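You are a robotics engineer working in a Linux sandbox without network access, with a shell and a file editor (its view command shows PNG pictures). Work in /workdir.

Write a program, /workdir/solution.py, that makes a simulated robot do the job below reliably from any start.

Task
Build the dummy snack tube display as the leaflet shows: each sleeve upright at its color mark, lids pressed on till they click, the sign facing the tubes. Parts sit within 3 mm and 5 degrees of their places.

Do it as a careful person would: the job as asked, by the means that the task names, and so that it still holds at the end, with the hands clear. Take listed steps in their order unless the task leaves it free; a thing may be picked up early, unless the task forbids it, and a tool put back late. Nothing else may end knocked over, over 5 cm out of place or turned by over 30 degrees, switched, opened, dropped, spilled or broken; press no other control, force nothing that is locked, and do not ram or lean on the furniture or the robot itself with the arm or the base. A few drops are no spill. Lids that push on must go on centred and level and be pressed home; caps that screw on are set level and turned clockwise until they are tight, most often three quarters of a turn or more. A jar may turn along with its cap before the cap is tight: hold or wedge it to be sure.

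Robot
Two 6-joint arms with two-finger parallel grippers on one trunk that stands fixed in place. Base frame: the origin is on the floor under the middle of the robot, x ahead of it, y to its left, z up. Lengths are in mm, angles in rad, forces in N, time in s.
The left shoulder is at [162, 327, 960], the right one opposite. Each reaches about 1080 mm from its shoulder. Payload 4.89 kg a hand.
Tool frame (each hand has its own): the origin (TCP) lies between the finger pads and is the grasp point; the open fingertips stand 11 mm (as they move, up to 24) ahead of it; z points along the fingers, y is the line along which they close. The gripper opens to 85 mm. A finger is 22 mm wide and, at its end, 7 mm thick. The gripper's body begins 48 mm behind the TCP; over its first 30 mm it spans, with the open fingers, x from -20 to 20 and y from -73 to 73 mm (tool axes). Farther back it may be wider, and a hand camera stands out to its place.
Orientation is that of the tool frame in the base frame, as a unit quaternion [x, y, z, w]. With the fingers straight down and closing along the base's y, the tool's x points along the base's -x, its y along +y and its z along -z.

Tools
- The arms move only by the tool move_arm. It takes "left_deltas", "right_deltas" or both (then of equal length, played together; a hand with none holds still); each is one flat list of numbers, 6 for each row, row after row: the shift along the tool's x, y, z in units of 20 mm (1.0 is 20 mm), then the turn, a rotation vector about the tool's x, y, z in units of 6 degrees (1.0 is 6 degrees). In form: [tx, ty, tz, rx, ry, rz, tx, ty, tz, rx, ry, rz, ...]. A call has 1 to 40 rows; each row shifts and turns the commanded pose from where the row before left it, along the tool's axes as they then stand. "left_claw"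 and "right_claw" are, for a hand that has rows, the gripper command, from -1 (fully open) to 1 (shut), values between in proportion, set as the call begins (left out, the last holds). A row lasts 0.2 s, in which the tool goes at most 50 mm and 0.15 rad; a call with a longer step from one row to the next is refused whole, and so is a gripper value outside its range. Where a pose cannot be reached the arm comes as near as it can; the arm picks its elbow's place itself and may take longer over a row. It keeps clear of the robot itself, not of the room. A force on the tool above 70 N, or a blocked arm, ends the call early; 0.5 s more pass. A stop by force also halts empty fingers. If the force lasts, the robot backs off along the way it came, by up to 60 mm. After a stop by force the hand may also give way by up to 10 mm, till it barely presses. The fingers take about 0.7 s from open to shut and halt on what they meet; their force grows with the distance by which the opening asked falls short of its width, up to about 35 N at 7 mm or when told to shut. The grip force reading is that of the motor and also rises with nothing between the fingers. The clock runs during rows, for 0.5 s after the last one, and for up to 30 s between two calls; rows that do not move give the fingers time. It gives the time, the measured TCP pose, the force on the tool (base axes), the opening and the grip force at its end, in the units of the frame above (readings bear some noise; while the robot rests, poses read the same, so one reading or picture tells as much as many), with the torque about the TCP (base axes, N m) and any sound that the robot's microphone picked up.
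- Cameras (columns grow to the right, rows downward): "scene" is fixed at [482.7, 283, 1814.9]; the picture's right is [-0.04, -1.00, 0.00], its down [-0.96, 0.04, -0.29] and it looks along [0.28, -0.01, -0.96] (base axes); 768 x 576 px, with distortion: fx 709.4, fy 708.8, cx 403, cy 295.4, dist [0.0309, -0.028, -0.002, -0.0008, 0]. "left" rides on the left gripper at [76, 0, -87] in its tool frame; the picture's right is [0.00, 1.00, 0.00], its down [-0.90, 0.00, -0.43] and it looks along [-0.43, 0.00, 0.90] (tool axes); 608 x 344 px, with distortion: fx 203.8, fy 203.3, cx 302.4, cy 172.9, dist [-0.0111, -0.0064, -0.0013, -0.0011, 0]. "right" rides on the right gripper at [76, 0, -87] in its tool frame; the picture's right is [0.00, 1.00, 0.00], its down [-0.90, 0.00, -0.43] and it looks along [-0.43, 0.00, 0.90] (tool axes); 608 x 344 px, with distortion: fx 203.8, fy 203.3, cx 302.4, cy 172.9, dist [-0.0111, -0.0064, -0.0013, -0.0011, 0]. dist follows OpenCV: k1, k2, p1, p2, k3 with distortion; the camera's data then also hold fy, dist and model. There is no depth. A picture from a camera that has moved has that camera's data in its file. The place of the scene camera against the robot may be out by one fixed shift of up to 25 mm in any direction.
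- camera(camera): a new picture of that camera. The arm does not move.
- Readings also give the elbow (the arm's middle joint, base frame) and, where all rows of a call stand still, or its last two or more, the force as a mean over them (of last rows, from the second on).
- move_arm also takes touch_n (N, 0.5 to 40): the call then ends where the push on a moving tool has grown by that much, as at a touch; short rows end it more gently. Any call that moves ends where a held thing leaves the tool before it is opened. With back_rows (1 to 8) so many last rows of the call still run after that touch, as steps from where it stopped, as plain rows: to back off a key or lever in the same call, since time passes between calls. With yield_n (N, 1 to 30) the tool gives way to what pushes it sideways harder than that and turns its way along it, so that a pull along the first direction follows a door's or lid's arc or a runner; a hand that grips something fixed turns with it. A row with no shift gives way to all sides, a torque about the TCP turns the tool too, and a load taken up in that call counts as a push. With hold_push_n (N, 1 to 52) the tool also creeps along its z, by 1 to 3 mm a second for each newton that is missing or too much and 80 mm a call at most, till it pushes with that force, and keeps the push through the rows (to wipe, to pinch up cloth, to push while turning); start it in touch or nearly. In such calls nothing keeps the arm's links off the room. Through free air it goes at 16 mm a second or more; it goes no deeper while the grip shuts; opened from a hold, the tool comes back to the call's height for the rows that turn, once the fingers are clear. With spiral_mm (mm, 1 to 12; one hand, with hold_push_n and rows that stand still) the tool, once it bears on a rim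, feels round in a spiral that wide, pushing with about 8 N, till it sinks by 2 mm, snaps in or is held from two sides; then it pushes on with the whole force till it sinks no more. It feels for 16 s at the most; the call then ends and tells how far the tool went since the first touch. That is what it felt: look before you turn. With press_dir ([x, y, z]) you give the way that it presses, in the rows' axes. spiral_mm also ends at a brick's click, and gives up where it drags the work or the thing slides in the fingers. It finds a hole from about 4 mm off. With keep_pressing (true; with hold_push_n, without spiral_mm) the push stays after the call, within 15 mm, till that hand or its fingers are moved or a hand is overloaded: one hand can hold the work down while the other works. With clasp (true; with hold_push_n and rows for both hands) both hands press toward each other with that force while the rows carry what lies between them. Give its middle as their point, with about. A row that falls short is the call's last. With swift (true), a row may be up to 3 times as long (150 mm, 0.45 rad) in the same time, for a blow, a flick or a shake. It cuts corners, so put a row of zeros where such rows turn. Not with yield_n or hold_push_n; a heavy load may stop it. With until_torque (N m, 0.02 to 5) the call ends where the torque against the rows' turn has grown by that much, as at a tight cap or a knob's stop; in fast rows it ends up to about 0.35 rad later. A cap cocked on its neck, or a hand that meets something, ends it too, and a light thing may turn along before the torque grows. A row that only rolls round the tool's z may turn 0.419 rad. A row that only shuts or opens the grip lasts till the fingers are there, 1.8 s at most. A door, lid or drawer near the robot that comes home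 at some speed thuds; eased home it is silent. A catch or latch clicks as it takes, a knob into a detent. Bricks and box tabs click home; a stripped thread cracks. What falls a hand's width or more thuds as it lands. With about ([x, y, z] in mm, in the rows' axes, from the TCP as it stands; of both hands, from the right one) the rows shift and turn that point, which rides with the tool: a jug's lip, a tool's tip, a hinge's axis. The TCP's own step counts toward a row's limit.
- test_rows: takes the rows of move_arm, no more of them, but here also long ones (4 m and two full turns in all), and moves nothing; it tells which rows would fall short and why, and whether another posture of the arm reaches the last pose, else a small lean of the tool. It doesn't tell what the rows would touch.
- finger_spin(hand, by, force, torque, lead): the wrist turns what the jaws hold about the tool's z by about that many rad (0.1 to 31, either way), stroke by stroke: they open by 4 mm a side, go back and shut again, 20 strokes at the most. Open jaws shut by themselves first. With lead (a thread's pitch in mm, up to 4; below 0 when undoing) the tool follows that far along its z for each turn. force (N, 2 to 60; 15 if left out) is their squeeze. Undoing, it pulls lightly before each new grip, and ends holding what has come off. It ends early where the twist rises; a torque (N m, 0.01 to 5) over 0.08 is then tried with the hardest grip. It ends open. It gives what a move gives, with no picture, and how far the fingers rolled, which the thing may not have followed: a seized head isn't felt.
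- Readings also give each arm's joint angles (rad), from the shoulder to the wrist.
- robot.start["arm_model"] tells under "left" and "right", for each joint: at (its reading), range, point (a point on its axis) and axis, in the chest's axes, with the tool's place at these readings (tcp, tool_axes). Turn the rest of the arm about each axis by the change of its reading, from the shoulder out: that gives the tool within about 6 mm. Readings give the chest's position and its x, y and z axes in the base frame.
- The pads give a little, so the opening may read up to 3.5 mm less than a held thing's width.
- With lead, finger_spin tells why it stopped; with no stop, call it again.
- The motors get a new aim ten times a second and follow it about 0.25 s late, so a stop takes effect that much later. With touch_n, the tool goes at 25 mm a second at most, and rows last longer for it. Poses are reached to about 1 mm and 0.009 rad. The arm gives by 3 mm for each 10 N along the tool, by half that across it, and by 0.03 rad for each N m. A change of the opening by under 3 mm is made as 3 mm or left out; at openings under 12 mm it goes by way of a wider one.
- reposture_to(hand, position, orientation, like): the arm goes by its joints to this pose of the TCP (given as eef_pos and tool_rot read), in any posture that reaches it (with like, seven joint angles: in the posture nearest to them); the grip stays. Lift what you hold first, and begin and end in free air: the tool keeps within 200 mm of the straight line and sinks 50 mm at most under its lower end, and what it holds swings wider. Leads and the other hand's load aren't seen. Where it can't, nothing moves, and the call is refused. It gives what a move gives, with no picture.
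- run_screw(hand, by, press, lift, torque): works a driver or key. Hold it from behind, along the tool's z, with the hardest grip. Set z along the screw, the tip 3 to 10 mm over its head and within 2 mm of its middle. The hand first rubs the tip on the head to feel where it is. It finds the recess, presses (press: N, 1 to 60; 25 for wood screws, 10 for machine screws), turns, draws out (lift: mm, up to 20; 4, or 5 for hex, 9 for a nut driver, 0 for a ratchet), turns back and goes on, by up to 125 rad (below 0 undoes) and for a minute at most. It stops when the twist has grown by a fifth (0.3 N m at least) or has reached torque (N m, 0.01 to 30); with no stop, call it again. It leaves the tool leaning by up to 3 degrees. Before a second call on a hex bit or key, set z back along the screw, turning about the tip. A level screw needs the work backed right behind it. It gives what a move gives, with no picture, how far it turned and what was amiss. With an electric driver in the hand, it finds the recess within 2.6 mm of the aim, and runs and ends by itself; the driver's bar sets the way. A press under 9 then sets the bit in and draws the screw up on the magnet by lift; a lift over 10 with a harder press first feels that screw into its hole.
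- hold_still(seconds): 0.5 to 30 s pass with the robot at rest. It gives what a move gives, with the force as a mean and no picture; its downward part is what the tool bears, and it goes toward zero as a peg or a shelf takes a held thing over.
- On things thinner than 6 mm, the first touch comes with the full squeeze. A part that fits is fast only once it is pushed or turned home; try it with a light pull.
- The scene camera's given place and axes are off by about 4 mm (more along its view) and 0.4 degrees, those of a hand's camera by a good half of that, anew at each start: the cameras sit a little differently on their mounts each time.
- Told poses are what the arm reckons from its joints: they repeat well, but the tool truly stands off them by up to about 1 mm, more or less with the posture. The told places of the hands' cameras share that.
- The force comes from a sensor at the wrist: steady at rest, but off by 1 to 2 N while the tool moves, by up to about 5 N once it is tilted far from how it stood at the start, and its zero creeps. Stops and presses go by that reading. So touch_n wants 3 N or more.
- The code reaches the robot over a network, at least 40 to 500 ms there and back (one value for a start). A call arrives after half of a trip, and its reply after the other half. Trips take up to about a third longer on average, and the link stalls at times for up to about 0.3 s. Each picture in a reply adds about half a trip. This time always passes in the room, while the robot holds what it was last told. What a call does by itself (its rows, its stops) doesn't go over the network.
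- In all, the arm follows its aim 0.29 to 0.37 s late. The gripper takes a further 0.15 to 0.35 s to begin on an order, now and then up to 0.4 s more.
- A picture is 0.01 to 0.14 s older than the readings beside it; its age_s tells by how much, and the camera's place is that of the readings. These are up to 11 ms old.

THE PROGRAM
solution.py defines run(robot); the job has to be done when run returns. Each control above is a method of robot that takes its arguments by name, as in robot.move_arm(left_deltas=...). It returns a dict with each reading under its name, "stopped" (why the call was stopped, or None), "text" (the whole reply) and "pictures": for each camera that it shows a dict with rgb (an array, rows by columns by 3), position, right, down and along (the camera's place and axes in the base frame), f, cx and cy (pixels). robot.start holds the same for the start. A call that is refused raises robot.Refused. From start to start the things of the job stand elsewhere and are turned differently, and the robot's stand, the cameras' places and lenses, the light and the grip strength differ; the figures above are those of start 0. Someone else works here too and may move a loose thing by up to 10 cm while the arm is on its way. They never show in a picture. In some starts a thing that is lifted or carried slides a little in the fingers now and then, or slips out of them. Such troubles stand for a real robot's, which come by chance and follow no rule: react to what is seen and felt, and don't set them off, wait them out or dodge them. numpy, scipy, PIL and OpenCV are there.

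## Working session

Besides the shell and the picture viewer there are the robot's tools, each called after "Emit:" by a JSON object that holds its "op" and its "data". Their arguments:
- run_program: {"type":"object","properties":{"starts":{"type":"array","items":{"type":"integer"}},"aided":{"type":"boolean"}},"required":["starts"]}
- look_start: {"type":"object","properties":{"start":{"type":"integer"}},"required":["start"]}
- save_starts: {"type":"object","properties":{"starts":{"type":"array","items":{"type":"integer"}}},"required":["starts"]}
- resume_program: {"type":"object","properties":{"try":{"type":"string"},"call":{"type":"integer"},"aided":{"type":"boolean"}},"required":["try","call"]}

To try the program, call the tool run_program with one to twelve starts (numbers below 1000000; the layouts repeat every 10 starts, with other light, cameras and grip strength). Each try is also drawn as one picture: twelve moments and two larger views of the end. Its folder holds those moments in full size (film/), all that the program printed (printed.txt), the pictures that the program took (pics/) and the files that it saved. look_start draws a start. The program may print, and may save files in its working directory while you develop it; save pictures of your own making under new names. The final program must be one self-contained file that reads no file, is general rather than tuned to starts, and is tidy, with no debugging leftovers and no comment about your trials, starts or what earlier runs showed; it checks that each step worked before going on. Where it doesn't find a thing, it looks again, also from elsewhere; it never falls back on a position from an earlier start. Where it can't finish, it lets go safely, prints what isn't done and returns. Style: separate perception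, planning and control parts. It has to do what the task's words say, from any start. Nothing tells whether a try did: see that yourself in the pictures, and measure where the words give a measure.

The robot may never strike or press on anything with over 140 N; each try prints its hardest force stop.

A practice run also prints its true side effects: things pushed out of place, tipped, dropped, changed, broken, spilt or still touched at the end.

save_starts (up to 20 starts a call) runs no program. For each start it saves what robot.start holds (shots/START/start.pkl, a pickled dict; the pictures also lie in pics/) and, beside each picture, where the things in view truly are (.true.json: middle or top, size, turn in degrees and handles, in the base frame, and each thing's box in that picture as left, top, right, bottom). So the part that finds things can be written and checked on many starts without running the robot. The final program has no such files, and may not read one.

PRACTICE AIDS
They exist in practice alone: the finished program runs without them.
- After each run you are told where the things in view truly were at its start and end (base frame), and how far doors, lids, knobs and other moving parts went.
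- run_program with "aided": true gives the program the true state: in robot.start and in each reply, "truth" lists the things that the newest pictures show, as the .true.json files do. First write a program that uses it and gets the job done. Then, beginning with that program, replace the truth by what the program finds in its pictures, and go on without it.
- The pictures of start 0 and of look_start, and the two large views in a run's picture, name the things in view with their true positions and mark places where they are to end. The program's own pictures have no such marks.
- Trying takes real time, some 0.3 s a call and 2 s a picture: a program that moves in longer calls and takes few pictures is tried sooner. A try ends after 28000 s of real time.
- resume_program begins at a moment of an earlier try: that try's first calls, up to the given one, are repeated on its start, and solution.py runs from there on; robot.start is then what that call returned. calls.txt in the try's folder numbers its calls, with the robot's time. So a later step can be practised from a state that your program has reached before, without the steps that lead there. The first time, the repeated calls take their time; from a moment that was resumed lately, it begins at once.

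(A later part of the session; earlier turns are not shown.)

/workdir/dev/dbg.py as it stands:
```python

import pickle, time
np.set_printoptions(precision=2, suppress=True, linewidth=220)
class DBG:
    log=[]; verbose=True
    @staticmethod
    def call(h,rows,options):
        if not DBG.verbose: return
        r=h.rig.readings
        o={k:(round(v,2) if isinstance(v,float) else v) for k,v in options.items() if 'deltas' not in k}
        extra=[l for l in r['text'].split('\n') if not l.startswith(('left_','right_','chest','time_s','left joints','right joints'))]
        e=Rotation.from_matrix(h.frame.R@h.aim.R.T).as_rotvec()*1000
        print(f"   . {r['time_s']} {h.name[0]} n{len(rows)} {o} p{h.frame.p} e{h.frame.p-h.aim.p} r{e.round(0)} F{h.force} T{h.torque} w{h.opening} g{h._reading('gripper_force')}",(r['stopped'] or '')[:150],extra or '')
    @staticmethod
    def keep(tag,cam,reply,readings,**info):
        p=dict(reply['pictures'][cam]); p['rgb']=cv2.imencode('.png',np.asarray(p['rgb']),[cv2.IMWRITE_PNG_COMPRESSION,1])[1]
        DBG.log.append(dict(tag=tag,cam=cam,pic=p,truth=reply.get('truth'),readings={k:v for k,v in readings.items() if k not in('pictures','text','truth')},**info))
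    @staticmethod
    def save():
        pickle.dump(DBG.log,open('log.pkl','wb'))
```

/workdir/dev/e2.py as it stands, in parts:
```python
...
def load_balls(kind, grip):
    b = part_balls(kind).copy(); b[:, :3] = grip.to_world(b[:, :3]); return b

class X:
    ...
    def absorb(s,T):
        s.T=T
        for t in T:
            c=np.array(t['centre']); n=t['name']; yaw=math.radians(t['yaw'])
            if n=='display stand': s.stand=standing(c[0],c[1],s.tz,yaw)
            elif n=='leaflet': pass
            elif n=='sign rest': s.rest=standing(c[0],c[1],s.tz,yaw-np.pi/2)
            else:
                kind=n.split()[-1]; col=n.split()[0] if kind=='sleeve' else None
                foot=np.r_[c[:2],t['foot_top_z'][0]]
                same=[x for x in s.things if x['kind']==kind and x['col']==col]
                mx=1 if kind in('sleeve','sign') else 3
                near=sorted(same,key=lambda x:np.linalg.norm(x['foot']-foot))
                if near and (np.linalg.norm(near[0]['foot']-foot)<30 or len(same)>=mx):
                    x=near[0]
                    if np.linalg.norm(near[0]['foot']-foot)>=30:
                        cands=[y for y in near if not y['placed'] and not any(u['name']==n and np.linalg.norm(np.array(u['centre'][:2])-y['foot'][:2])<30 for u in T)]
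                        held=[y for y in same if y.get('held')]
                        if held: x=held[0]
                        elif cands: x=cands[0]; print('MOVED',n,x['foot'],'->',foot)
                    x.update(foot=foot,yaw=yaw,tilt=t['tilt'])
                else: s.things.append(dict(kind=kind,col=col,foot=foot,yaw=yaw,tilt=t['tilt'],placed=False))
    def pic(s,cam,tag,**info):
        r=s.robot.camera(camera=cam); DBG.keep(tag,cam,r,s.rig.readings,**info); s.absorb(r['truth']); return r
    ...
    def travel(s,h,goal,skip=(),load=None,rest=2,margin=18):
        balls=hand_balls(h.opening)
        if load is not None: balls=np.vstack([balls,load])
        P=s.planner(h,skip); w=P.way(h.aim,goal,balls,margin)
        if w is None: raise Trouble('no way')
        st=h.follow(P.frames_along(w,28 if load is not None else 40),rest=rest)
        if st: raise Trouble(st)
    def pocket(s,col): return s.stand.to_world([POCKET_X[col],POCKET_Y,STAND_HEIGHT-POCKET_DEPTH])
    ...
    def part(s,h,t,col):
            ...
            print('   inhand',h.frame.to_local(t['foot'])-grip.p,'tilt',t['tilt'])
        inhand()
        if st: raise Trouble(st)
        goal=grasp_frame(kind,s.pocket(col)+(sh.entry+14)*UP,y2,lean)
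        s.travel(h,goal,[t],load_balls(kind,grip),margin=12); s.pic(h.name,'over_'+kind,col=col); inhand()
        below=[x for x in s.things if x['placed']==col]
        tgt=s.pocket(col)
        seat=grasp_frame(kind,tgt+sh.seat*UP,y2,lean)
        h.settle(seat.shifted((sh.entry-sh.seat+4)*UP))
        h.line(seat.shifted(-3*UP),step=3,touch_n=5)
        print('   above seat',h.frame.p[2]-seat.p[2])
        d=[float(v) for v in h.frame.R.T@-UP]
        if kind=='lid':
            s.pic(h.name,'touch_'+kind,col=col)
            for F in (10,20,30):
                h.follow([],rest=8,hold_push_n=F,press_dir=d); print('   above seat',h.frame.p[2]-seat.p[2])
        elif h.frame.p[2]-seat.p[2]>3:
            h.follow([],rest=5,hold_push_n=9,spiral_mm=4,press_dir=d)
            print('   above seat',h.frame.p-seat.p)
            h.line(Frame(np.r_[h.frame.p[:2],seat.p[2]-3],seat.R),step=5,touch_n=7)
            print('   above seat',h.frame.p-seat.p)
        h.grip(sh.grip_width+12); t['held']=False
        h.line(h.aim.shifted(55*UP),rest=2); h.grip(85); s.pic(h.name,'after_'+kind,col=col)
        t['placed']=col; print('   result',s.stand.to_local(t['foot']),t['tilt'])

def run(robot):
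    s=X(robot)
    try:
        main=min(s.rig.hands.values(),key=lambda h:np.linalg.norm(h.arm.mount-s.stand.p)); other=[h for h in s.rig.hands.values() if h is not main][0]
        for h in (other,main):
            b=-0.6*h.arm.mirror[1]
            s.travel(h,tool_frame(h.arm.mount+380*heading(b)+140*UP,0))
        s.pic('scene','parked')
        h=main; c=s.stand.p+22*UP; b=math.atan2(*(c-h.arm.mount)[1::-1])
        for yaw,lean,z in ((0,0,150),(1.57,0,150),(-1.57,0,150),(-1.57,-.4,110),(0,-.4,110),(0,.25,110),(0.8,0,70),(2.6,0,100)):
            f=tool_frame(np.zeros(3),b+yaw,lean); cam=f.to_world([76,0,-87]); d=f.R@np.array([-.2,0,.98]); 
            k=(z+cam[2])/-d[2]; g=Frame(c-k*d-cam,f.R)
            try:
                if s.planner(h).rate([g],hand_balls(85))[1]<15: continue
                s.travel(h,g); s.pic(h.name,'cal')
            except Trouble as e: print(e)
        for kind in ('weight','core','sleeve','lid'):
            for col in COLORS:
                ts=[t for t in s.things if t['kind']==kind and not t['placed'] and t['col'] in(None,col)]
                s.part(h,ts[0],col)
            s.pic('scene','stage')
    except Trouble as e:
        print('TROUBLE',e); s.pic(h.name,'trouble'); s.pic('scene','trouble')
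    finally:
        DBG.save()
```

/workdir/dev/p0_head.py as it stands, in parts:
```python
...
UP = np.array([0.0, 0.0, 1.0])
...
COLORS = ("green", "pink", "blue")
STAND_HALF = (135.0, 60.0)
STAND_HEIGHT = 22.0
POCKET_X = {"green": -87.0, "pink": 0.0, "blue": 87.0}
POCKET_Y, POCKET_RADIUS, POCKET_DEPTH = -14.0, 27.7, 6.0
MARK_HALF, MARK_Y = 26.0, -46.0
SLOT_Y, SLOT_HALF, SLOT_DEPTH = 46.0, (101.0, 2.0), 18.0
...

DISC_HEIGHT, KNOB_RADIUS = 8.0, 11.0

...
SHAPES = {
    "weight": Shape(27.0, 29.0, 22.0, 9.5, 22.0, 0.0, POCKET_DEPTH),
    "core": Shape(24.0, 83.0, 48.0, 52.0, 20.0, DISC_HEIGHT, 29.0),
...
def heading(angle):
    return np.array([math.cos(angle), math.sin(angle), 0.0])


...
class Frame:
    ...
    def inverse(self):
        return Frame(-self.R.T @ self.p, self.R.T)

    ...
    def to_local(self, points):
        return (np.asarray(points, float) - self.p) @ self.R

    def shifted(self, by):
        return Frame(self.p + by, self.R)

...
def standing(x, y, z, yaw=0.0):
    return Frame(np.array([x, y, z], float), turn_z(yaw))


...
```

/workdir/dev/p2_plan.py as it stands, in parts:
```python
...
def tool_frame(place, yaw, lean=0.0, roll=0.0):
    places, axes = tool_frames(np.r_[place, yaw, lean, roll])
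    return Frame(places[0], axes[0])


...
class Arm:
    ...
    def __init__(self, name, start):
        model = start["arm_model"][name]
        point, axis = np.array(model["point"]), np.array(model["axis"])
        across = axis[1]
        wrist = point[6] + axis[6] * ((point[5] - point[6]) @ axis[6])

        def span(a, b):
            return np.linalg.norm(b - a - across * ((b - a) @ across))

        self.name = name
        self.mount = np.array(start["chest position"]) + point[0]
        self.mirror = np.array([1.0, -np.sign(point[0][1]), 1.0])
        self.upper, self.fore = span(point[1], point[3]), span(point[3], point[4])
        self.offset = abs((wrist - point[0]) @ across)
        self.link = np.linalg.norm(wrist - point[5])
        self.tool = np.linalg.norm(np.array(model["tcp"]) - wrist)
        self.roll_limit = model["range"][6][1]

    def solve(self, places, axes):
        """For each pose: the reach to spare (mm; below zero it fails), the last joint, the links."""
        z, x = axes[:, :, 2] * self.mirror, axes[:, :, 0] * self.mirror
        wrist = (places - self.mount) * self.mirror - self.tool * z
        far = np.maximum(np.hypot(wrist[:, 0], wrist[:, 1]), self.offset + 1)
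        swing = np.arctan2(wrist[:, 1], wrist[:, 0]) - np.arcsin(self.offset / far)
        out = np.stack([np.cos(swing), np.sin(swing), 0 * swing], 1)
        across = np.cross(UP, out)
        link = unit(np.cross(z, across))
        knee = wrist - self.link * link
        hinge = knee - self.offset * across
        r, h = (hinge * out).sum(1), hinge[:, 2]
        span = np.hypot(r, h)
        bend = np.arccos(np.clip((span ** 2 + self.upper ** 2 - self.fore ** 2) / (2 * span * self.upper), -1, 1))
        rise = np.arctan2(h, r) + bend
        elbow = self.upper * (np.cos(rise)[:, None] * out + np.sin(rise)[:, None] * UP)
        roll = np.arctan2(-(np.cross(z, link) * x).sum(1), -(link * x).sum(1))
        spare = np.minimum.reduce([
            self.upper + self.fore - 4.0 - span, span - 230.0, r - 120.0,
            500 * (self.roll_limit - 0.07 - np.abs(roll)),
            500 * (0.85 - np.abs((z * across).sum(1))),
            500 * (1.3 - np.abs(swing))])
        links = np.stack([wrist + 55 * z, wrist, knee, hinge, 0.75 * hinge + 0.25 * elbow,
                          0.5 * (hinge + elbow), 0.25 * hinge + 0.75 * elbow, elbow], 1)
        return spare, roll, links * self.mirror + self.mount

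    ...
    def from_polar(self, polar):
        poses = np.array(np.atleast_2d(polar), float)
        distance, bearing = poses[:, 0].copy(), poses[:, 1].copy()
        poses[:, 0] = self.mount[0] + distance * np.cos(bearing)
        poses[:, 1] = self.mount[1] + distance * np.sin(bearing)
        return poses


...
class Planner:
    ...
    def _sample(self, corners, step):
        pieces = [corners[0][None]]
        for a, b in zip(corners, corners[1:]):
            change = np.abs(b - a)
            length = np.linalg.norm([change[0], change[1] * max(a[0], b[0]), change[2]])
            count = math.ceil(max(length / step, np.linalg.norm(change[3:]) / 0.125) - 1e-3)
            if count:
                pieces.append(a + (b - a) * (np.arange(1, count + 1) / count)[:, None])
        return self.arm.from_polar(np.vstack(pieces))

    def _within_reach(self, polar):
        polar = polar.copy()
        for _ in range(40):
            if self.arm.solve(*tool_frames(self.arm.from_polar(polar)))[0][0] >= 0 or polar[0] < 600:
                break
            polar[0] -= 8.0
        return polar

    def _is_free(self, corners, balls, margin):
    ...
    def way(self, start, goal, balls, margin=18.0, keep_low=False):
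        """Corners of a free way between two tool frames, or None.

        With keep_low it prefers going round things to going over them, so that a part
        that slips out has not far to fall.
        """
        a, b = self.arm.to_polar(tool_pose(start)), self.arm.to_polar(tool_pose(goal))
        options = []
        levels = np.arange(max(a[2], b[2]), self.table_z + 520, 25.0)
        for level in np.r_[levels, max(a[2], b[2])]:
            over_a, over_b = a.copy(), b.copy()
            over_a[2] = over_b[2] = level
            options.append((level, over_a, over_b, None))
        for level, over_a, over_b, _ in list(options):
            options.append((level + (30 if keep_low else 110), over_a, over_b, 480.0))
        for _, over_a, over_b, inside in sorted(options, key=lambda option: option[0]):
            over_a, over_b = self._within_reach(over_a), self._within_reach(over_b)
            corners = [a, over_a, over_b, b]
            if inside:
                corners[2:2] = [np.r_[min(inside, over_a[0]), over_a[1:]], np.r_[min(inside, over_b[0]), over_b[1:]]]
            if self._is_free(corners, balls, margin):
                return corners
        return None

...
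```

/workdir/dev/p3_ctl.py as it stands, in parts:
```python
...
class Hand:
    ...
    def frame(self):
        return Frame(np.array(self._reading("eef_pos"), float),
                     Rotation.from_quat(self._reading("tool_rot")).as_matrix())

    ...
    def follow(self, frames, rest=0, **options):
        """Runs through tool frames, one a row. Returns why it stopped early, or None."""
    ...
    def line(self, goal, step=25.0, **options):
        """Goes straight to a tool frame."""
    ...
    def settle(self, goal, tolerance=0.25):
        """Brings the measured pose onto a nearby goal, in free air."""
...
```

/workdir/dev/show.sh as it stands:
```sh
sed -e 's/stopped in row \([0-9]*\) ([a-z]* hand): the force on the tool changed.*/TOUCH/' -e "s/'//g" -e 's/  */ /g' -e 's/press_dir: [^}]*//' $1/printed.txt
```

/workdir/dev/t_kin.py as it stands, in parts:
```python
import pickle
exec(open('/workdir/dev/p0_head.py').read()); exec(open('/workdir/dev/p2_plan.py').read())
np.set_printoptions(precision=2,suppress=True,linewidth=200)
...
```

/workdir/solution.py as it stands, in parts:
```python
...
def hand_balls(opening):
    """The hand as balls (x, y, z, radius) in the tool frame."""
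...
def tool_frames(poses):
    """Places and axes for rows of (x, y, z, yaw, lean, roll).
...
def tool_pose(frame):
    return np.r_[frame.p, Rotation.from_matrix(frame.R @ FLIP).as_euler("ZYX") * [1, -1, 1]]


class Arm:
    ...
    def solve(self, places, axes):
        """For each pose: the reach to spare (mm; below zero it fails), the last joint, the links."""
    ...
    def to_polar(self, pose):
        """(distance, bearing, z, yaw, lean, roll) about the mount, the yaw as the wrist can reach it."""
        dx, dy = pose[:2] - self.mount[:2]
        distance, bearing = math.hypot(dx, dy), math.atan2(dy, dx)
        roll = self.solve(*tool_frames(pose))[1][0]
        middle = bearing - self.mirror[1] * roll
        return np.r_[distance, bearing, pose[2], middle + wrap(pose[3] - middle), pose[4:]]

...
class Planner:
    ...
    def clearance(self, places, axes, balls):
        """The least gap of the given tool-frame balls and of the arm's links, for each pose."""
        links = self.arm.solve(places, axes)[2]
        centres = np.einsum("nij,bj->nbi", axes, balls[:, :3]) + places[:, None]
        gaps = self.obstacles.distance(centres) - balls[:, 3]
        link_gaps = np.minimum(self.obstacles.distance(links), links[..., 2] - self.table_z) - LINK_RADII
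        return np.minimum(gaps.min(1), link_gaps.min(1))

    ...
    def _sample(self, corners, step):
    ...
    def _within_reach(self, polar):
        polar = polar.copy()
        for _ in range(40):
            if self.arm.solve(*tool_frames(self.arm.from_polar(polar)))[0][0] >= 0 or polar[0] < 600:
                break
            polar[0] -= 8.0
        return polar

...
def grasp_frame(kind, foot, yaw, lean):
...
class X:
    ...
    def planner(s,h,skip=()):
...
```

```bash
cd /workdir; bash dev/show.sh runs/005_start0 | sed -n '1,16p' | cut -c1-150;  bash dev/show.sh runs/005_start0 | awk '/== core blue/,/== sleeve pink/' | cut -c1-150; tail -3 runs/005_start0/calls.txt
```

```text
 . 6.3 r n28 {} p[ 373.5 -634.3 1099.4] e[-0.33 0.56 -0.7 ] r[ 2. 0. -0.] F[-0.1 0.3 -0.7] T[-0.04 -0.01 0.01] w85.2 g0.1 
 . 8.0 l n5 {} p[ 374. 634.3 1099.9] e[ 0.17 0.04 -0.2 ] r[ 0. 0. -0.] F[ 0.4 0.1 -0.2] T[-0.02 0.08 -0.01] w85.2 g0.1 
 . 14.2 l n26 {} p[835.4 288.4 912.1] e[-0.85 0.01 0.1 ] r[-0. -2. -1.] F[ 0.1 -0.5 0.3] T[0.07 0.01 0.02] w85.2 g0.2 
 . 18.0 l n15 {} p[813.4 320.6 911.8] e[-0.23 0.36 -0.2 ] r[ 3. -0. -3.] F[ 0.3 -0.7 -0.1] T[ 0.11 0.04 -0.01] w85.2 g0.1 
 . 24.5 l n28 {} p[803.8 265.8 912. ] e[-0.61 0.05 0. ] r[-2. 6. 1.] F[-0.3 -0.4 -0.3] T[ 0.02 -0.03 0.01] w85.2 g0.0 
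 . 26.8 l n7 {} p[794.9 213.6 872.2] e[-0.76 -0.15 0.2 ] r[ 1. -0. 4.] F[ 0.5 -0.3 1.1] T[-0.02 0.1 0.05] w85.2 g0.1 
 . 30.9 l n16 {} p[818.4 291. 872.4] e[-0.56 -0.31 0.4 ] r[-1. 3. -0.] F[-0.9 -0.7 0.1] T[ 0.09 -0.13 0.04] w85.2 g0.1 
 . 33.8 l n10 {} p[843.7 318.9 831.8] e[-0.76 -0.08 -0.2 ] r[-4. -1. -0.] F[-0.3 -0.6 -0.1] T[ 0.08 -0.06 0. ] w85.2 g0.0 
 . 38.3 l n18 {} p[779.4 317.9 861.8] e[-0.89 0.26 -0.2 ] r[ 2. -1. 1.] F[-0.5 -0.5 -0.2] T[ 0.08 -0.06 0. ] w85.2 g0.1 
== weight green [704. 99. 740.]
plan [ 0. -20. 10.]
 . 44.5 l n26 {} p[703.4 99.3 829. ] e[-0.6 0.3 0.24] r[ 2. -2. 1.] F[-0.2 -0.5 0. ] T[ 0.06 -0.03 -0.01] w85.2 g0.1 
 . 46.5 l n3 {left_claw: -0.08} p[703.4 99.3 829.1] e[-0.6 0.3 0.34] r[ 2. -2. 1.] F[-0.2 -0.6 -0.1] T[ 0.05 -0.04 -0.01] w46.4 g0.0 
 . 49.7 l n4 {touch_n: 8} p[703.8 99.1 774. ] e[-0.2 0.1 0.24] r[ 2. -2. 1.] F[ 0. -0.5 0.2] T[ 0.07 -0.01 0.02] w46.4 g0.0 
 . 51.8 l n3 {left_claw: 1.0} p[703.8 99.1 774.2] e[-0.2 0.1 0.44] r[ 2. -2. 1.] F[ 0. -0.3 0.2] T[0.04 0. 0.02] w22.0 g34.5 
 . 53.6 l n5 {} p[703.7 99.5 809.3] e[-0.3 0.5 0.54] r[ 2. -2. 1.] F[-0.1 -0.3 -2.9] T[ 0.03 -0.03 -0.01] w22.0 g34.5 
== core blue [870. 480. 740.]
plan [ 0. -10. -30.]
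 . 196.5 l n9 {} p[869.4 479.2 867. ] e[-0.6 -0.8 -1.51] r[-3. 8. 0.] F[-0.3 -0.2 0.5] T[ 0.04 -0.05 -0.02] w85.2 g0.1 
 . 198.4 l n3 {left_claw: -0.69} p[869.4 479.2 866.9] e[-0.6 -0.8 -1.61] r[-3. 8. 0.] F[-0.3 -0.1 0.7] T[ 0.02 -0.04 -0.02] w72.4 g0.1 
 . 201.5 l n4 {touch_n: 8} p[869. 479. 812.2] e[-1. -1. -1.31] r[-3. 8. 0.] F[0.5 0. 0.6] T[-0.01 0.06 0.01] w72.4 g0.2 
 . 203.6 l n3 {left_claw: 0.34} p[869.1 479.1 812.5] e[-0.9 -0.9 -1.01] r[-3. 8. 0.] F[0.9 0.4 1. ] T[-0.03 0.09 0.01] w47.6 g35.1 
 . 205.5 l n5 {} p[868.8 479. 847.2] e[-1.2 -1. -1.31] r[-3. 8. 0.] F[-0.1 -0.3 -1.1] T[ 0.02 -0.01 -0.01] w47.6 g34.5 
 inhand [-0.28 0.15 -0.3 ] tilt 0
 . 210.4 l n20 {} p[797. 205.3 872.7] e[-1.04 -0.26 0.19] r[-8. 8. -3.] F[ 0. -0.4 -1.1] T[0.04 0. 0. ] w47.6 g34.7 
 inhand [0.09 0.33 0.2 ] tilt 0
 . 212.1 l n4 {} p[798.4 205.3 862.7] e[-0.69 -0.53 0.38] r[-0. 6. 3.] F[ 0.4 -0.2 -1. ] T[0.01 0.07 0. ] w47.6 g34.8 
 . 213.4 l n3 {} p[798.5 205.4 862.5] e[-0.23 -0.69 0.37] r[-3. 5. 0.] F[ 0.2 -0.2 -1.1] T[0.02 0.03 0.02] w47.6 g34.4 
 . 214.7 l n3 {} p[797.4 205.4 862.2] e[-0.88 -0.86 0.06] r[-5. 4. -2.] F[ 0.4 -0.5 -1.1] T[0.06 0.05 0. ] w47.6 g34.8 
 . 217.6 l n10 {touch_n: 5} p[797.2 204.9 839.4] e[-0.84 -0.66 4.89] r[-2. 9. -5.] F[ 0.1 -0.3 0.6] T[ 0.04 -0.02 0.01] w47.6 g34.8 TOUCH
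 above seat 1.8898174649909834
 . 219.3 l n3 {left_claw: -0.41} p[797.1 204.9 839.4] e[-0.1 0. 0. ] r[-1. -2. 2.] F[-0.2 -0.3 0.3] T[ 0.02 -0.02 0.01] w60.5 g0.1 
 . 221.0 l n5 {} p[797. 204.7 894.2] e[-0.2 -0.2 -0.2] r[-1. -2. 2.] F[ 0.8 -0.1 -0.4] T[ 0.02 0.11 -0.02] w60.5 g0.0 
 . 222.7 l n3 {left_claw: -1.0} p[797.1 204.7 894.2] e[-0.1 -0.2 -0.2] r[-1. -2. 2.] F[ 0.8 0. -0.6] T[ 0.01 0.11 -0.02] w85.2 g0.0 
 result [ 87.53 -15.06 27. ] 0
== sleeve green [754. 579. 740.]
plan [ 0. 20. 40.]
 . 226.5 l n13 {} p[751.8 578.5 871.2] e[-2.2 -0.5 -0.21] r[-4. -1. 3.] F[ 0.4 -0.8 -0.1] T[0.1 0.06 0. ] w85.2 g0.1 
 . 228.4 l n3 {left_claw: -0.84} p[751.8 578.5 871.3] e[-2.2 -0.5 -0.11] r[-4. -1. 3.] F[ 0.3 -0.8 -0.1] T[0.09 0.04 0. ] w78.4 g0.0 
 . 231.5 l n4 {touch_n: 8} p[751.9 578.6 816.2] e[-2.1 -0.4 -0.21] r[-4. -1. 3.] F[ 0.1 -0.6 0.4] T[0.09 0.02 0.01] w78.4 g0.1 
 . 234.0 l n3 {left_claw: -0.11} p[751.8 578.7 816.7] e[-2.2 -0.3 0.29] r[-4. -1. 3.] F[0.1 0. 0.2] T[ 0. 0.01 -0.01] w52.8 g19.4 
 . 235.9 l n5 {} p[752. 578.5 851.5] e[-2. -0.5 0.09] r[-4. -1. 3.] F[ 0.4 -0.1 -1.2] T[ 0.02 0.05 -0.02] w52.8 g19.9 
 inhand [ 1.06 0.6 -0.2 ] tilt 0
 . 239.8 l n15 {} p[790.9 379.2 937.7] e[-1.07 -0.26 0.29] r[ 1. 3. -0.] F[-0.2 -0.4 0.8] T[ 0.05 -0.04 -0.01] w52.8 g19.9 
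 inhand [ 0.77 -0.12 -0. ] tilt 0
 . 241.5 l n4 {} p[791.9 379.4 927.7] e[-1.14 -0.32 0.58] r[ 1. -2. 8.] F[-0.1 -0.9 0.1] T[ 0.11 -0.02 0. ] w52.8 g19.9 
 . 242.8 l n3 {} p[791.8 380.2 927.3] e[-1.32 0.42 0.47] r[-1. 2. 8.] F[ 0.1 -0.4 -0.4] T[ 0.05 0. -0.02] w52.8 g20.1 
 . 244.1 l n3 {} p[791.7 379.2 927.4] e[-1.59 0.17 0.46] r[-2. 6. 8.] F[ 0.1 -0.1 -0.6] T[ 0.01 0.01 -0.01] w52.8 g20.0 
 . 250.9 l n30 {touch_n: 5} p[791.9 378.8 843.4] e[-0.07 -0.66 5.99] r[-1. -4. 9.] F[ 0.5 -0.5 0.8] T[0.06 0.02 0.01] w54.0 g23.8 TOUCH
 above seat 2.9906375248683617
 . 252.6 l n3 {left_claw: -0.55} p[791.9 378.8 843.4] e[0. 0. 0.] r[0. 0. 0.] F[ 0.4 -0.1 0.1] T[0. 0.05 0. ] w66.0 g0.0 
 . 254.3 l n5 {} p[792.4 378.8 897.7] e[ 0.5 0. -0.7] r[0. 0. 0.] F[ 1. -0.6 -0.8] T[ 0.07 0.15 -0.01] w66.0 g0.1 
 . 256.1 l n3 {left_claw: -1.0} p[792.5 378.8 897.7] e[ 0.6 0. -0.7] r[0. 0. 0.] F[ 1. -0.8 -0.7] T[ 0.09 0.15 -0.01] w84.8 g0.1 
 result [-87.51 -12.95 27. ] 0
== sleeve pink [843. 582. 740.]
202 353.8 s camera
203 355.5 s move_arm
204 355.6 s camera
```

```bash
cd /workdir/dev
python3 - <<'EOF'
s=open('p0_head.py').read()
s=s.replace("STAND_HEIGHT = 22.0","STAND_HEIGHT = 22.5").replace("-14.0, 27.7, 6.0","-14.0, 27.7, 4.7").replace("DISC_HEIGHT, KNOB_RADIUS = 8.0","DISC_HEIGHT, KNOB_RADIUS = 9.0").replace("22.0, 9.5, 22.0","22.0, 11.0, 22.0")
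open('p0_head.py','w').write(s)
s=open('e2.py').read()
s=s.replace("            elif n=='leaflet': pass","            elif n not in('sign rest','display sign','tube lid','wooden core','ballast weight') and 'sleeve' not in n: pass")
s=s.replace("""            h.line(seat.shifted(-3*UP),step=3,touch_n=5)""","")
s=s.replace("h.settle(seat.shifted((sh.entry-sh.seat+4)*UP))","""h.line(seat.shifted((sh.entry-sh.seat+6)*UP),rest=1)
        e=tgt-(h.frame@grip).p; h.line(h.aim.shifted(np.r_[e[:2],-2]),rest=1)""")
s=s.replace("h.line(seat.shifted(-3*UP),step=3,touch_n=5)","h.line(h.aim.shifted((seat.p[2]-3-h.frame.p[2])*UP),step=3,touch_n=5)")
open('e2.py','w').write(s)
e3=s[:s.index('def run(robot)')]+'''
def run(robot):
    robot.start['arm_model']=robot.start.get('arm_model') or ARM
    s=X(robot); h=s.rig.hands['left']
    try:
        s.travel(h,tool_frame([500,500,1050],0)); s.pic('scene','stage')
        for t in s.things:
            for col in COLORS:
                if np.linalg.norm((t['foot']-s.pocket(col))[:2])<10: t['placed']=col
        for col in COLORS:
            ts=[t for t in s.things if t['kind']=='lid' and not t['placed']]
            s.part(h,ts[0],col)
        t=[t for t in s.things if t['kind']=='sign'][0]
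        c=t['foot']+180*UP; yaw=t['yaw']+np.pi
        for hn,p,y in (('left',c+[-100,150,40],-.8),('left',c+[-60,20,60],yaw),('right',c+[-50,-150,40],.8),('right',c+[0,0,50],yaw)):
            g=s.rig.hands[hn]
            if hn=='right': s.travel(h,tool_frame([500,500,1050],0))
            try: s.travel(g,tool_frame(p,y)); s.pic(hn,'sign')
            except Trouble as e: print(e)
        s.travel(g,tool_frame([400,-600,1100],0))
        top=c-60*heading(yaw)
        G=tool_frame(top-8*UP,yaw)
        s.travel(h,G.shifted(50*UP)); s.pic('left','sign_over'); h.grip(30)
        h.line(G,touch_n=6,rest=1); s.pic('left','sign_around')
        h.grip(0); s.pic('left','sign_grip')
        h.line(h.aim.shifted(40*UP),step=5,rest=2); s.pic('left','sign_lift'); print([x for x in s.T if 'sign' in x['name']])
        grip=h.frame.inverse()@standing(*t['foot'],t['yaw'])
        slot=standing(*s.stand.p,math.radians(-87.6))@standing(0,SLOT_Y,STAND_HEIGHT+15,0)
        print('front normal? sign yaw',t['yaw'],grip.p,grip.R)
        for flip in (0,):
            goal=slot@standing(0,0,0,flip)@grip.inverse()
            s.travel(h,goal,[t],load_balls('sign',grip),margin=12); s.pic('left','sign_slot'); s.pic('scene','sign_slot')
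        e=slot.p-(h.frame@grip).p; h.line(h.aim.shifted(np.r_[e[:2],-10]),rest=1);  s.pic('left','sign_slot2')
        h.line(h.aim.shifted(-30*UP),step=2,touch_n=4); print((h.frame@grip).p); s.pic('left','sign_touch')
        if (h.frame@grip).p[2]>755:
            h.follow([],rest=5,hold_push_n=9,spiral_mm=4); print((h.frame@grip).p); s.pic('left','sign_spiral')
        h.grip(30); h.line(h.aim.shifted(60*UP),rest=1); s.pic('left','sign_done')
    except Trouble as e:
        print('TROUBLE',e); s.pic(h.name,'trouble'); s.pic('scene','trouble')
    finally:
        DBG.save()
'''
import pickle
e3+='\nARM='+repr(pickle.load(open('../shots/0/start.pkl','rb'))['arm_model'])+'\n'
open('e3.py','w').write(e3)
EOF
cat p0_head.py p2_plan.py p3_ctl.py dbg.py e3.py > ../solution.py; tail -12 ../runs/005_start0/calls.txt
```

```text
193 343.0 s move_arm
194 343.1 s camera
195 343.2 s camera
196 346.5 s move_arm
197 346.6 s camera
198 348.0 s move_arm
199 351.1 s move_arm
200 351.2 s camera
201 353.6 s move_arm
202 353.8 s camera
203 355.5 s move_arm
204 355.6 s camera
```

Emit:
{"op": "resume_program", "data": {"try": "005_start0", "call": 195, "aided": true}}

```text
start 0: the program ran to its end; ended at 420 s after 48 calls; force stops 0; side effects: none; picture: runs/006_start0/film.png
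truly, at the start (base frame, mm): display stand middle [809.0, 293.0, 751.0], turned -88.0 degrees; ballast weight middle [704.0, 99.0, 754.0], turned -179.0 degrees; wooden core middle [752.0, 489.0, 781.0], turned -59.0 degrees; green sleeve middle [754.0, 579.0, 783.0], turned 65.0 degrees; ballast weight middle [944.0, 350.0, 754.0], turned -56.0 degrees; wooden core middle [664.0, 391.0, 781.0], turned 46.0 degrees; pink sleeve middle [843.0, 582.0, 783.0], turned 11.0 degrees; ballast weight middle [680.0, 253.0, 754.0], turned 141.0 degrees; wooden core middle [870.0, 480.0, 781.0], turned 95.0 degrees; blue sleeve middle [668.0, 620.0, 783.0], turned -111.0 degrees; display sign middle [830.0, -108.0, 835.0], turned -162.0 degrees; tube lid middle [673.0, -7.0, 747.0], turned 149.0 degrees; tube lid middle [857.0, 92.0, 747.0], turned 74.0 degrees; tube lid middle [975.0, 64.0, 747.0], turned 166.0 degrees; sign rest middle [829.0, -105.0, 750.0], turned -72.0 degrees
truly, at the end (base frame, mm): display stand middle [809.0, 293.0, 751.0], turned -88.0 degrees; ballast weight middle [792.0, 380.0, 772.0], turned -148.0 degrees; green sleeve middle [793.0, 379.0, 810.0], turned 86.0 degrees; ballast weight middle [795.0, 292.0, 772.0], turned -36.0 degrees; pink sleeve middle [795.0, 292.0, 810.0], turned 31.0 degrees; ballast weight middle [799.0, 205.0, 772.0], turned 141.0 degrees; wooden core middle [799.0, 204.0, 808.0], turned 85.0 degrees; blue sleeve middle [800.0, 204.0, 810.0], turned 174.0 degrees; display sign middle [830.0, -108.0, 835.0], turned -162.0 degrees; tube lid middle [792.0, 379.0, 849.0], turned -161.0 degrees; tube lid middle [796.0, 292.0, 849.0], turned 67.0 degrees; tube lid middle [975.0, 64.0, 747.0], turned 166.0 degrees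; leaflet middle [1111.0, 369.0, 873.0], turned -87.0 degrees; sign rest middle [829.0, -105.0, 750.0], turned -72.0 degrees
l n3 {'left_claw': -0.22} p[856.   91.3 760.8] e[-1.   -0.7  -0.54] r[ 1. -2. -5.] F[-0.1 -0.8  0.6] T[0.09 0.   0.  ] w58.8 g27.0  
   . 398.4 l n5 {} p[855.8  91.4 795.6] e[-1.2  -0.6  -0.74] r[ 3. -1. -5.] F[ 0.7 -0.8 -0.2] T[ 0.08  0.11 -0.01] w58.8 g27.3  
   inhand [-0.04 -0.25 -0.2 ] tilt 0
   . 402.1 l n14 {} p[794.6 292.3 887.7] e[-0.41 -0.21 -0.44] r[ 1.  4. -2.] F[ 0.5 -0.7  0.3] T[0.09 0.06 0.  ] w58.8 g27.5  
   inhand [ 0.32  0.51 -0.1 ] tilt 1
   . 403.4 l n2 {} p[794.7 292.1 880.1] e[-0.31 -0.41 -0.04] r[ 1.  4. -4.] F[-0.2 -0.9  0.2] T[ 0.1  -0.03  0.01] w58.8 g27.4  
   . 404.6 l n2 {} p[794.4 292.4 878.2] e[ 0.06 -0.01  0.06] r[ 1.  4. -4.] F[ 0.  -1.2  0.4] T[ 0.16 -0.01  0.01] w58.8 g27.6  
   . 406.1 l n7 {'touch_n': 5} p[794.5 292.  872.5] e[ 0.16 -0.41 13.41] r[ 1.  4. -4.] F[-0.1 -0.5 -0.3] T[ 0.05  0.   -0.02] w58.8 g27.7 stopped in row 5 (left hand): the force on the tool changed by as much as was asked; the commanded pose now lies on the row's line, as far along as th ["stopped in row 5 (left hand): the force on the tool changed by as much as was asked; the commanded pose now lies on the row's line, as far along as the tool got"]
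   above seat 10.35680559996365
   . 408.6 l n8 {'hold_push_n': 10, 'press_dir': [-0.003082450548185808, -0.0032425778493902655, 0.9999899920436748]} p[794.7 291.9 862.2] e[  0.2  -0.1 -10.3] r[ 0. -6. -0.] F[-0.5 -0.5  9.8] T[0.04 0.01 0.  ] w58.8 g27.6  
   above seat 0.056805599963695386
   . 410.9 l n8 {'hold_push_n': 20, 'press_dir': [-0.003082450548185808, -0.0032425778493902655, 0.9999899920436748]} p[794.8 291.8 857.5] e[ 0.1 -0.1 -4.7] r[0. 0. 0.] F[-0.4 -0.7 16.2] T[0.1  0.05 0.  ] w58.8 g27.0  
   above seat -4.64319440003635
   . 413.8 l n8 {'hold_push_n': 30, 'press_dir': [-0.003082450548185808, -0.0032425778493902655, 0.9999899920436748]} p[795.5 292.2 831.5] e[  0.7   0.4 -26. ] r[ 1. -4. -1.] F[-0.5 -0.9 10.6] T[ 0.08  0.03 -0.01] w58.4 g20.6  
   above seat -30.64319440003635
   . 415.9 l n3 {'left_claw': -0.67} p[795.5 292.4 830.7] e[ 0.   0.2 -0.8] r[-1.  2.  0.] F[ 0.5 -0.2  0.8] T[0.01 0.07 0.01] w71.2 g0.2  ['heard: snap']
   . 417.6 l n5 {} p[794.6 292.4 880.6] e[-0.9  0.2 -5.9] r[-1.  8. -2.] F[-0.8 -0.2 -0.2] T[ 0.   -0.1  -0.02] w71.2 g0.1  
   . 419.6 l n3 {'left_claw': -1.0} p[794.7 292.4 880.6] e[0.1 0.  0. ] r[0. 0. 0.] F[-0.7 -0.3 -0.2] T[ 0.02 -0.08 -0.01] w85.2 g0.1  
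   result [  0.55 -13.03 102.  ] 0
== lid blue [975.  64. 740.]
plan [ -20. -180.  -40.]
TROUBLE no way
```

```bash
cd /workdir; bash dev/show.sh runs/006_start0 | head -28 | cut -c1-190
```

```text
 . 347.9 l n19 {} p[ 500.9 499.3 1053. ] e[ 0.9 -0.7 3. ] r[ 6. 4. -2.] F[-0.7 -0.7 0.1] T[ 0.08 -0.1 -0.02] w85.2 g0.0 
== lid green [673. -7. 740.]
plan [ 0. -20. 30.]
 . 353.9 l n25 {} p[673.2 -5.8 816.2] e[ 0.2 1.2 -0.14] r[ 4. 1. -3.] F[ 0.3 -0.3 0.2] T[0.03 0.04 0. ] w85.2 g0.0 
 . 355.4 l n3 {left_claw: -0.95} p[673.1 -5.8 816.3] e[ 0.1 1.2 -0.04] r[ 4. 1. -3.] F[ 0.3 -0.2 0.4] T[0.02 0.04 0. ] w85.2 g0.1 
 . 358.5 l n4 {touch_n: 8} p[672.3 -6. 761.9] e[-0.7 1. 0.56] r[ 4. 1. -3.] F[-0.2 -0.7 0.6] T[ 0.09 -0.01 -0.02] w85.2 g0.1 
 . 361.2 l n3 {left_claw: -0.22} p[672.3 -6. 762. ] e[-0.7 1. 0.66] r[ 4. 1. -3.] F[-0.1 -0.8 0.4] T[ 0.1 -0.01 -0.02] w58.0 g20.9 
 . 363.1 l n5 {} p[672.3 -5.7 796.6] e[-0.7 1.3 0.26] r[ 4. 1. -3.] F[0.8 0.1 0.1] T[-0.03 0.12 -0.02] w58.0 g21.2 
 inhand [-0.1 -0.28 -0.4 ] tilt 0
 . 368.1 l n21 {} p[792.2 379.8 889.3] e[0.23 0.34 1.16] r[2. 7. 2.] F[ 0.6 -1.1 0.1] T[0.13 0.07 0. ] w58.0 g21.0 
 inhand [ 0.26 0.01 -0.7 ] tilt 0
 . 369.4 l n2 {} p[792.4 379.6 881.5] e[0.43 0.14 1.36] r[4. 7. 2.] F[ 0.3 -0.6 -0.2] T[0.07 0.07 0. ] w58.0 g20.9 
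 . 370.6 l n2 {} p[791.2 378.8 879.7] e[0.67 0.85 1.56] r[2. 7. 2.] F[ 0.3 -0.4 0.4] T[0.03 0.07 0. ] w58.0 g20.1 
 . 372.8 l n7 {touch_n: 5} p[791.1 378.5 863.5] e[0.57 0.55 5.91] r[2. 7. 2.] F[ 0.5 -0.3 1.4] T[0. 0.07 0.01] w58.0 g20.7 TOUCH
 above seat 1.35680559996365
 . 375.3 l n8 {hold_push_n: 10, } p[791.5 378.4 863.4] e[ 0.4 -0.1 -0.1] r[ 1. -2. -0.] F[-0.8 -0.3 8.7] T[-0.01 0.11 -0.01] w58.0 g20.5 
 above seat 1.2568055999636272
 . 377.6 l n8 {hold_push_n: 20, } p[791.9 378.5 861.2] e[ 0.4 0.1 -2.2] r[ 2. -6. -2.] F[-1.3 -0.4 18.1] T[0.01 0.06 0.02] w58.0 g20.5 
 above seat -0.9431944000363046
 . 379.9 l n8 {hold_push_n: 30, } p[792.1 378.8 833.3] e[ 0.2 0.3 -27.9] r[1. 2. 0.] F[ 0.4 0.4 13.4] T[-0.02 0.05 0. ] w57.2 g18.1 
 above seat -28.843194400036396
 . 382.1 l n3 {left_claw: -0.67} p[791.8 378.8 832.7] e[-0.3 0. -0.6] r[-2. 1. 2.] F[ 0.1 -0.5 0.1] T[0.05 0.02 0. ] w71.6 g0.0 [heard: snap]
 . 383.8 l n5 {} p[791.1 378.8 881.5] e[-1. 0. -6.8] r[-2. 1. 2.] F[ 0.2 -0.1 0.1] T[-0.01 0.03 -0.02] w71.6 g0.0 
 . 385.5 l n3 {left_claw: -1.0} p[791.1 378.8 881.4] e[ 0. 0. -0.1] r[0. 0. 0.] F[ 0.1 -0.2 0.2] T[ 0. 0.01 -0.02] w85.2 g0.0 
 result [-86.54 -13.99 102. ] 0
== lid pink [857. 92. 740.]
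plan [ 0. 50. 40.]
 . 389.2 l n14 {} p[855.9 91.2 815.1] e[-1.1 -0.8 -1.24] r[ 3. -1. -5.] F[0.6 0.2 0.8] T[-0.04 0.1 -0.02] w85.2 g0.0 
```

```bash
cd /workdir/dev; cat > t2.py <<'EOF'
import pickle,json
exec(open('/workdir/solution.py').read())
class FR:
    start=pickle.load(open('/workdir/shots/0/start.pkl','rb'))
FR.start['truth']=json.load(open('/workdir/shots/0/pics/000_scene.true.json'))['things']
s=X(FR); h=s.rig.hands['left']
g=grasp_frame('lid',np.array([975,64,740.]),-np.pi,math.radians(-20)).shifted(55*UP)
a=tool_frame([794,292,880],.7)
P=s.planner(h); A=h.arm
pa,pb=A.to_polar(tool_pose(a)),A.to_polar(tool_pose(g)); print(pa,pb)
for lv in (900,950):
    oa,ob=pa.copy(),pb.copy(); oa[2]=ob[2]=lv
    poses=P._sample([pa,oa,P._within_reach(ob),pb],14); pl,ax=tool_frames(poses)
    sp,ro,_=A.solve(pl,ax); print(sp.round(0),ro,P.clearance(pl,ax,hand_balls(85)).round(0))
EOF
python3 t2.py
```

```text
[744.83  -0.17 880.     0.7   -0.     0.  ] [979.33  -0.37 818.94  -3.14  -0.35   0.  ]
[160. 157. 155. 145. 135. 125. 114. 103.  93.  82.  72.  62.  52.  44.  35.  28.  22.  16.  11.   7.   4.   2.   1.   0.   0.   1.   1.   2.   3.   4.   5.   5.   5.   3.   6.   7.   9.  11.  12.  13.] [ 0.69  0.69  0.69  0.57  0.46  0.34  0.23  0.11 -0.   -0.12 -0.23 -0.34 -0.45 -0.56 -0.67 -0.78 -0.89 -1.   -1.11 -1.22 -1.34 -1.45 -1.57 -1.68 -1.8  -1.92 -2.04 -2.17 -2.29 -2.41 -2.54 -2.66 -2.78 -2.9  -2.9  -2.9
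 -2.9  -2.9  -2.9  -2.9 ] [101. 106. 112. 120. 127. 127. 127. 126. 126. 126. 126. 126. 126. 126. 126. 126. 126. 126. 126. 126. 126. 125. 125. 124. 120. 118. 115. 114. 112. 102.  92.  84.  76.  68.  67.  66.  66.  66.  66.  53.]
[160. 156. 152. 148. 144. 139. 130. 120. 110. 100.  90.  79.  69.  59.  50.  41.  32.  25.  18.  12.   6.   2.  -1.  -4.  -6.  -6.  -7.  -6.  -5.  -4.  -2.  -1.   0.   2.   2.   2.   1.   4.   5.   7.   9.  10.  11.
  12.  12.  13.  13.] [ 0.69  0.69  0.69  0.69  0.69  0.69  0.57  0.46  0.34  0.22  0.11 -0.   -0.12 -0.23 -0.34 -0.45 -0.56 -0.67 -0.78 -0.89 -1.   -1.11 -1.22 -1.34 -1.45 -1.57 -1.68 -1.8  -1.92 -2.05 -2.17 -2.29 -2.41 -2.54 -2.66 -2.78
 -2.9  -2.9  -2.9  -2.9  -2.9  -2.9  -2.9  -2.9  -2.9  -2.9  -2.9 ] [101. 109. 117. 127. 137. 148. 154. 161. 169. 177. 176. 176. 176. 176. 176. 176. 176. 176. 176. 176. 176. 176. 173. 168. 164. 161. 157. 154. 151. 149. 140. 129. 119. 110. 102.  95.  89.  81.  75.  70.  68.  67.  67.
  67.  66.  66.  53.]
```

```bash
cd /workdir/dev; python3 - <<'EOF'
s=open('p2_plan.py').read()
s=s.replace("""        return self.arm.from_polar(np.vstack(pieces))

    def _within_reach(self, polar):
        polar = polar.copy()
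        for _ in range(40):
            if self.arm.solve(*tool_frames(self.arm.from_polar(polar)))[0][0] >= 0 or polar[0] < 600:
                break
            polar[0] -= 8.0
        return polar
""","""        return self.arm.from_polar(self._within_reach(np.vstack(pieces)))

    def _within_reach(self, polar):
        \"\"\"Draws polar poses in toward the mount as far as the arm's length asks.\"\"\"
        polar = np.array(np.atleast_2d(polar))
        for _ in range(4):
            links = self.arm.solve(*tool_frames(self.arm.from_polar(polar)))[2]
            beyond = np.hypot(np.linalg.norm(links[:, 3] - self.arm.mount, axis=1), 0) - self.arm.longest
            if beyond.max() <= -0.2:
                break
            polar[:, 0] -= np.where(beyond > -0.2, 1.1 * (beyond + 0.5), 0)
        return polar
""".replace("np.hypot(np.linalg.norm(links[:, 3] - self.arm.mount, axis=1), 0)","np.linalg.norm(links[:, 3] - self.arm.mount, axis=1)"))
s=s.replace("self.upper + self.fore - 4.0 - span,","self.longest - span,")
s=s.replace("        self.offset = abs(","        self.longest = self.upper + self.fore - 4.0\n        self.offset = abs(")
s=s.replace("over_a, over_b = self._within_reach(over_a), self._within_reach(over_b)","over_a, over_b = self._within_reach([over_a, over_b])")
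open('p2_plan.py','w').write(s)
for f in('e2.py','e3.py'):
    s=open(f).read()
    s=s.replace("""            for F in (10,20,30):
                h.follow([],rest=8,hold_push_n=F,press_dir=d); print('   above seat',h.frame.p[2]-seat.p[2])
""","""            if h.frame.p[2]-seat.p[2]>3: h.follow([],rest=6,hold_push_n=10,press_dir=d); print('   above seat',h.frame.p[2]-seat.p[2])
""")
    s=s.replace("""        t['placed']=col; print('   result',s.stand.to_local(t['foot']),t['tilt'])""","""        t['placed']=col; print('   result',s.stand.to_local(t['foot']),t['tilt'])
        if kind=='lid':
            top=tgt+(sh.seat+15)*UP; h.grip(0)
            s.travel(h,tool_frame(top+(24.3+12)*UP,y2*0),margin=8)
            h.line(h.aim.shifted(-15*UP),step=3,touch_n=4); print('   tip over top',h.frame.p[2]-24.3-top[2])
            for F in (10,15,20,25,30,40):
                h.follow([],rest=6,hold_push_n=F); print('   tip over top',h.frame.p[2]-24.3-top[2])
                if 'heard' in s.rig.readings['text']: break
            h.line(h.aim.shifted(50*UP),rest=2); h.grip(85); s.pic(h.name,'pressed',col=col); print('   result',s.stand.to_local(t['foot']),t['tilt'])""")
    open(f,'w').write(s)
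s=open('dbg.py').read()
s=s.replace("'right joints'))","'right joints','stopped'))").replace("if 'deltas' not in k","if 'deltas' not in k and k!='press_dir'").replace("(r['stopped'] or '')[:150]","('TOUCH' if 'changed by as much' in (r['stopped'] or '') else (r['stopped'] or '')[:150])")
open('dbg.py','w').write(s)
EOF
cat p0_head.py p2_plan.py p3_ctl.py dbg.py e3.py > ../solution.py
```

```text
(no output)
```

Emit:
{"op": "resume_program", "data": {"try": "005_start0", "call": 195, "aided": true}}

```text
start 0: the program ran to its end; ended at 546 s after 118 calls; force stops 0; side effects: none; picture: runs/007_start0/film.png
truly, at the start (base frame, mm): display stand middle [809.0, 293.0, 751.0], turned -88.0 degrees; ballast weight middle [704.0, 99.0, 754.0], turned -179.0 degrees; wooden core middle [752.0, 489.0, 781.0], turned -59.0 degrees; green sleeve middle [754.0, 579.0, 783.0], turned 65.0 degrees; ballast weight middle [944.0, 350.0, 754.0], turned -56.0 degrees; wooden core middle [664.0, 391.0, 781.0], turned 46.0 degrees; pink sleeve middle [843.0, 582.0, 783.0], turned 11.0 degrees; ballast weight middle [680.0, 253.0, 754.0], turned 141.0 degrees; wooden core middle [870.0, 480.0, 781.0], turned 95.0 degrees; blue sleeve middle [668.0, 620.0, 783.0], turned -111.0 degrees; display sign middle [830.0, -108.0, 835.0], turned -162.0 degrees; tube lid middle [673.0, -7.0, 747.0], turned 149.0 degrees; tube lid middle [857.0, 92.0, 747.0], turned 74.0 degrees; tube lid middle [975.0, 64.0, 747.0], turned 166.0 degrees; sign rest middle [829.0, -105.0, 750.0], turned -72.0 degrees
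truly, at the end (base frame, mm): display stand middle [809.0, 293.0, 751.0], turned -88.0 degrees; ballast weight middle [793.0, 380.0, 772.0], turned -148.0 degrees; green sleeve middle [793.0, 379.0, 810.0], turned 86.0 degrees; ballast weight middle [795.0, 292.0, 772.0], turned -36.0 degrees; pink sleeve middle [796.0, 292.0, 810.0], turned 31.0 degrees; ballast weight middle [799.0, 205.0, 772.0], turned 141.0 degrees; blue sleeve middle [799.0, 204.0, 810.0], turned 174.0 degrees; display sign middle [851.0, 294.0, 836.0], turned -88.0 degrees; tube lid middle [793.0, 379.0, 848.0], turned -161.0 degrees; tube lid middle [796.0, 292.0, 848.0], turned 65.0 degrees; tube lid middle [799.0, 204.0, 848.0], turned -53.0 degrees; leaflet middle [1111.0, 369.0, 873.0], turned -87.0 degrees; sign rest middle [831.0, -109.0, 750.0], turned -72.0 degrees
.1  
   . 507.5 r n24 {} p[ 779.8 -258.9  965.4] e[-0.2 -0.9  0.4] r[ 1. -2.  1.] F[-0.4  0.2  0. ] T[-0.02 -0.05  0.02] w85.2 g0.1  
   . 508.8 l n2 {} p[ 499.2  500.1 1048.1] e[-0.8  0.1 -1.9] r[-6. -4.  6.] F[ 0.6  0.  -0.3] T[-0.02  0.07  0.02] w85.2 g0.1  
   . 511.1 r n8 {} p[ 830.1 -108.5  974.9] e[ 0.1 -0.5 -0.1] r[-1.  4.  1.] F[-0.1 -0.1  0.7] T[ 0.02 -0.02  0.01] w85.2 g0.2  
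   . 517.6 r n28 {} p[ 399.6 -600.5 1099.9] e[-0.4 -0.5 -0.1] r[-2. -0. -2.] F[-1.1 -0.2  0.8] T[ 0.05 -0.13 -0.01] w85.2 g0.1  
   . 523.5 l n26 {} p[ 761.4 -116.7  969.1] e[0.59 0.55 2.1 ] r[-6. -1.  1.] F[ 0.  -0.8  0.6] T[0.09 0.01 0.  ] w85.2 g0.2  
   . 525.8 l n3 {'left_claw': 0.29} p[ 761.5 -116.7  969. ] e[0.69 0.55 2.  ] r[-6. -3.  1.] F[-0.1 -1.1  0.6] T[ 0.15 -0.01 -0.01] w29.6 g0.0  
   . 528.9 l n4 {'touch_n': 6} p[ 774.  -126.2  918.6] e[1.06 0.34 1.6 ] r[-6. -3.  1.] F[ 0.7 -0.9  0.5] T[0.1  0.12 0.  ] w29.6 g0.1  
   . 530.9 l n3 {'left_claw': 1.0} p[ 773.9 -126.4  918.7] e[0.96 0.14 1.7 ] r[-6. -1.  1.] F[ 0.1 -0.7  0.7] T[0.09 0.07 0.01] w2.9 g29.6  
   . 533.2 l n10 {} p[ 772.1 -125.1  948. ] e[-0.84  1.44 -9.  ] r[-9. -6.  1.] F[ 0.7 -0.7 -0.7] T[ 0.07  0.12 -0.03] w2.9 g29.8  ['left hand out of reach, approached as far as the arm can: row 7 (row 7: joint 3 at its end (1 is at the shoulder); short by 6.0 mm and 0.0 rad)']
[{'name': 'display sign', 'centre': [829.0, -108.0, 864.0], 'size': [200.0, 3.0, 180.0], 'yaw': -162.0, 'tilt': 1, 'foot_top_z': [774.0, 954.0]}, {'name': 'sign rest', 'centre': [831.0, -109.0, 750.0], 'size': [56.0, 120.0, 21.0], 'yaw': -72.0, 'tilt': 0, 'foot_top_z': [740.0, 761.0]}]
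front normal? sign yaw -2.827433388230814 [-58.98   0.45 174.15] [[ 1.    0.   -0.  ]
 [ 0.   -1.   -0.01]
 [-0.    0.01 -1.  ]]
   . 537.5 l n17 {} p[855.7 235.8 951.5] e[-0.43  0.28  0.  ] r[ 3. -1.  2.] F[ 0.2 -0.9 -0.4] T[ 0.06  0.04 -0.01] w2.9 g29.9  
MOVED display sign [ 829. -108.  774.] -> [854. 295. 778.]
   . 539.0 l n2 {} p[856.  234.4 942.1] e[-0.56 -0.32  0.6 ] r[ 3. -1.  2.] F[-0.1 -1.   0. ] T[0.09 0.   0.01] w2.9 g29.5  
   . 542.4 l n15 {'touch_n': 4} p[856.2 234.7 919.9] e[-0.36 -0.02  8.4 ] r[ 2. -2. -0.] F[-0.5 -0.5  0.8] T[ 0.06  0.17 -0.03] w2.9 g29.9 TOUCH 
[855.45 294.4  746.  ]
   . 544.5 l n3 {'left_claw': 0.29} p[856.2 234.6 920. ] e[ 0.  -0.1  0.1] r[0. 0. 0.] F[ 0.2 -0.7  0.5] T[0.08 0.05 0.01] w30.0 g0.0  
   . 546.0 l n4 {} p[856.1 234.4 980. ] e[-0.1 -0.3  0.1] r[0. 0. 0.] F[ 0.  -0.7  0.2] T[0.07 0.01 0.  ] w30.0 g0.1
```

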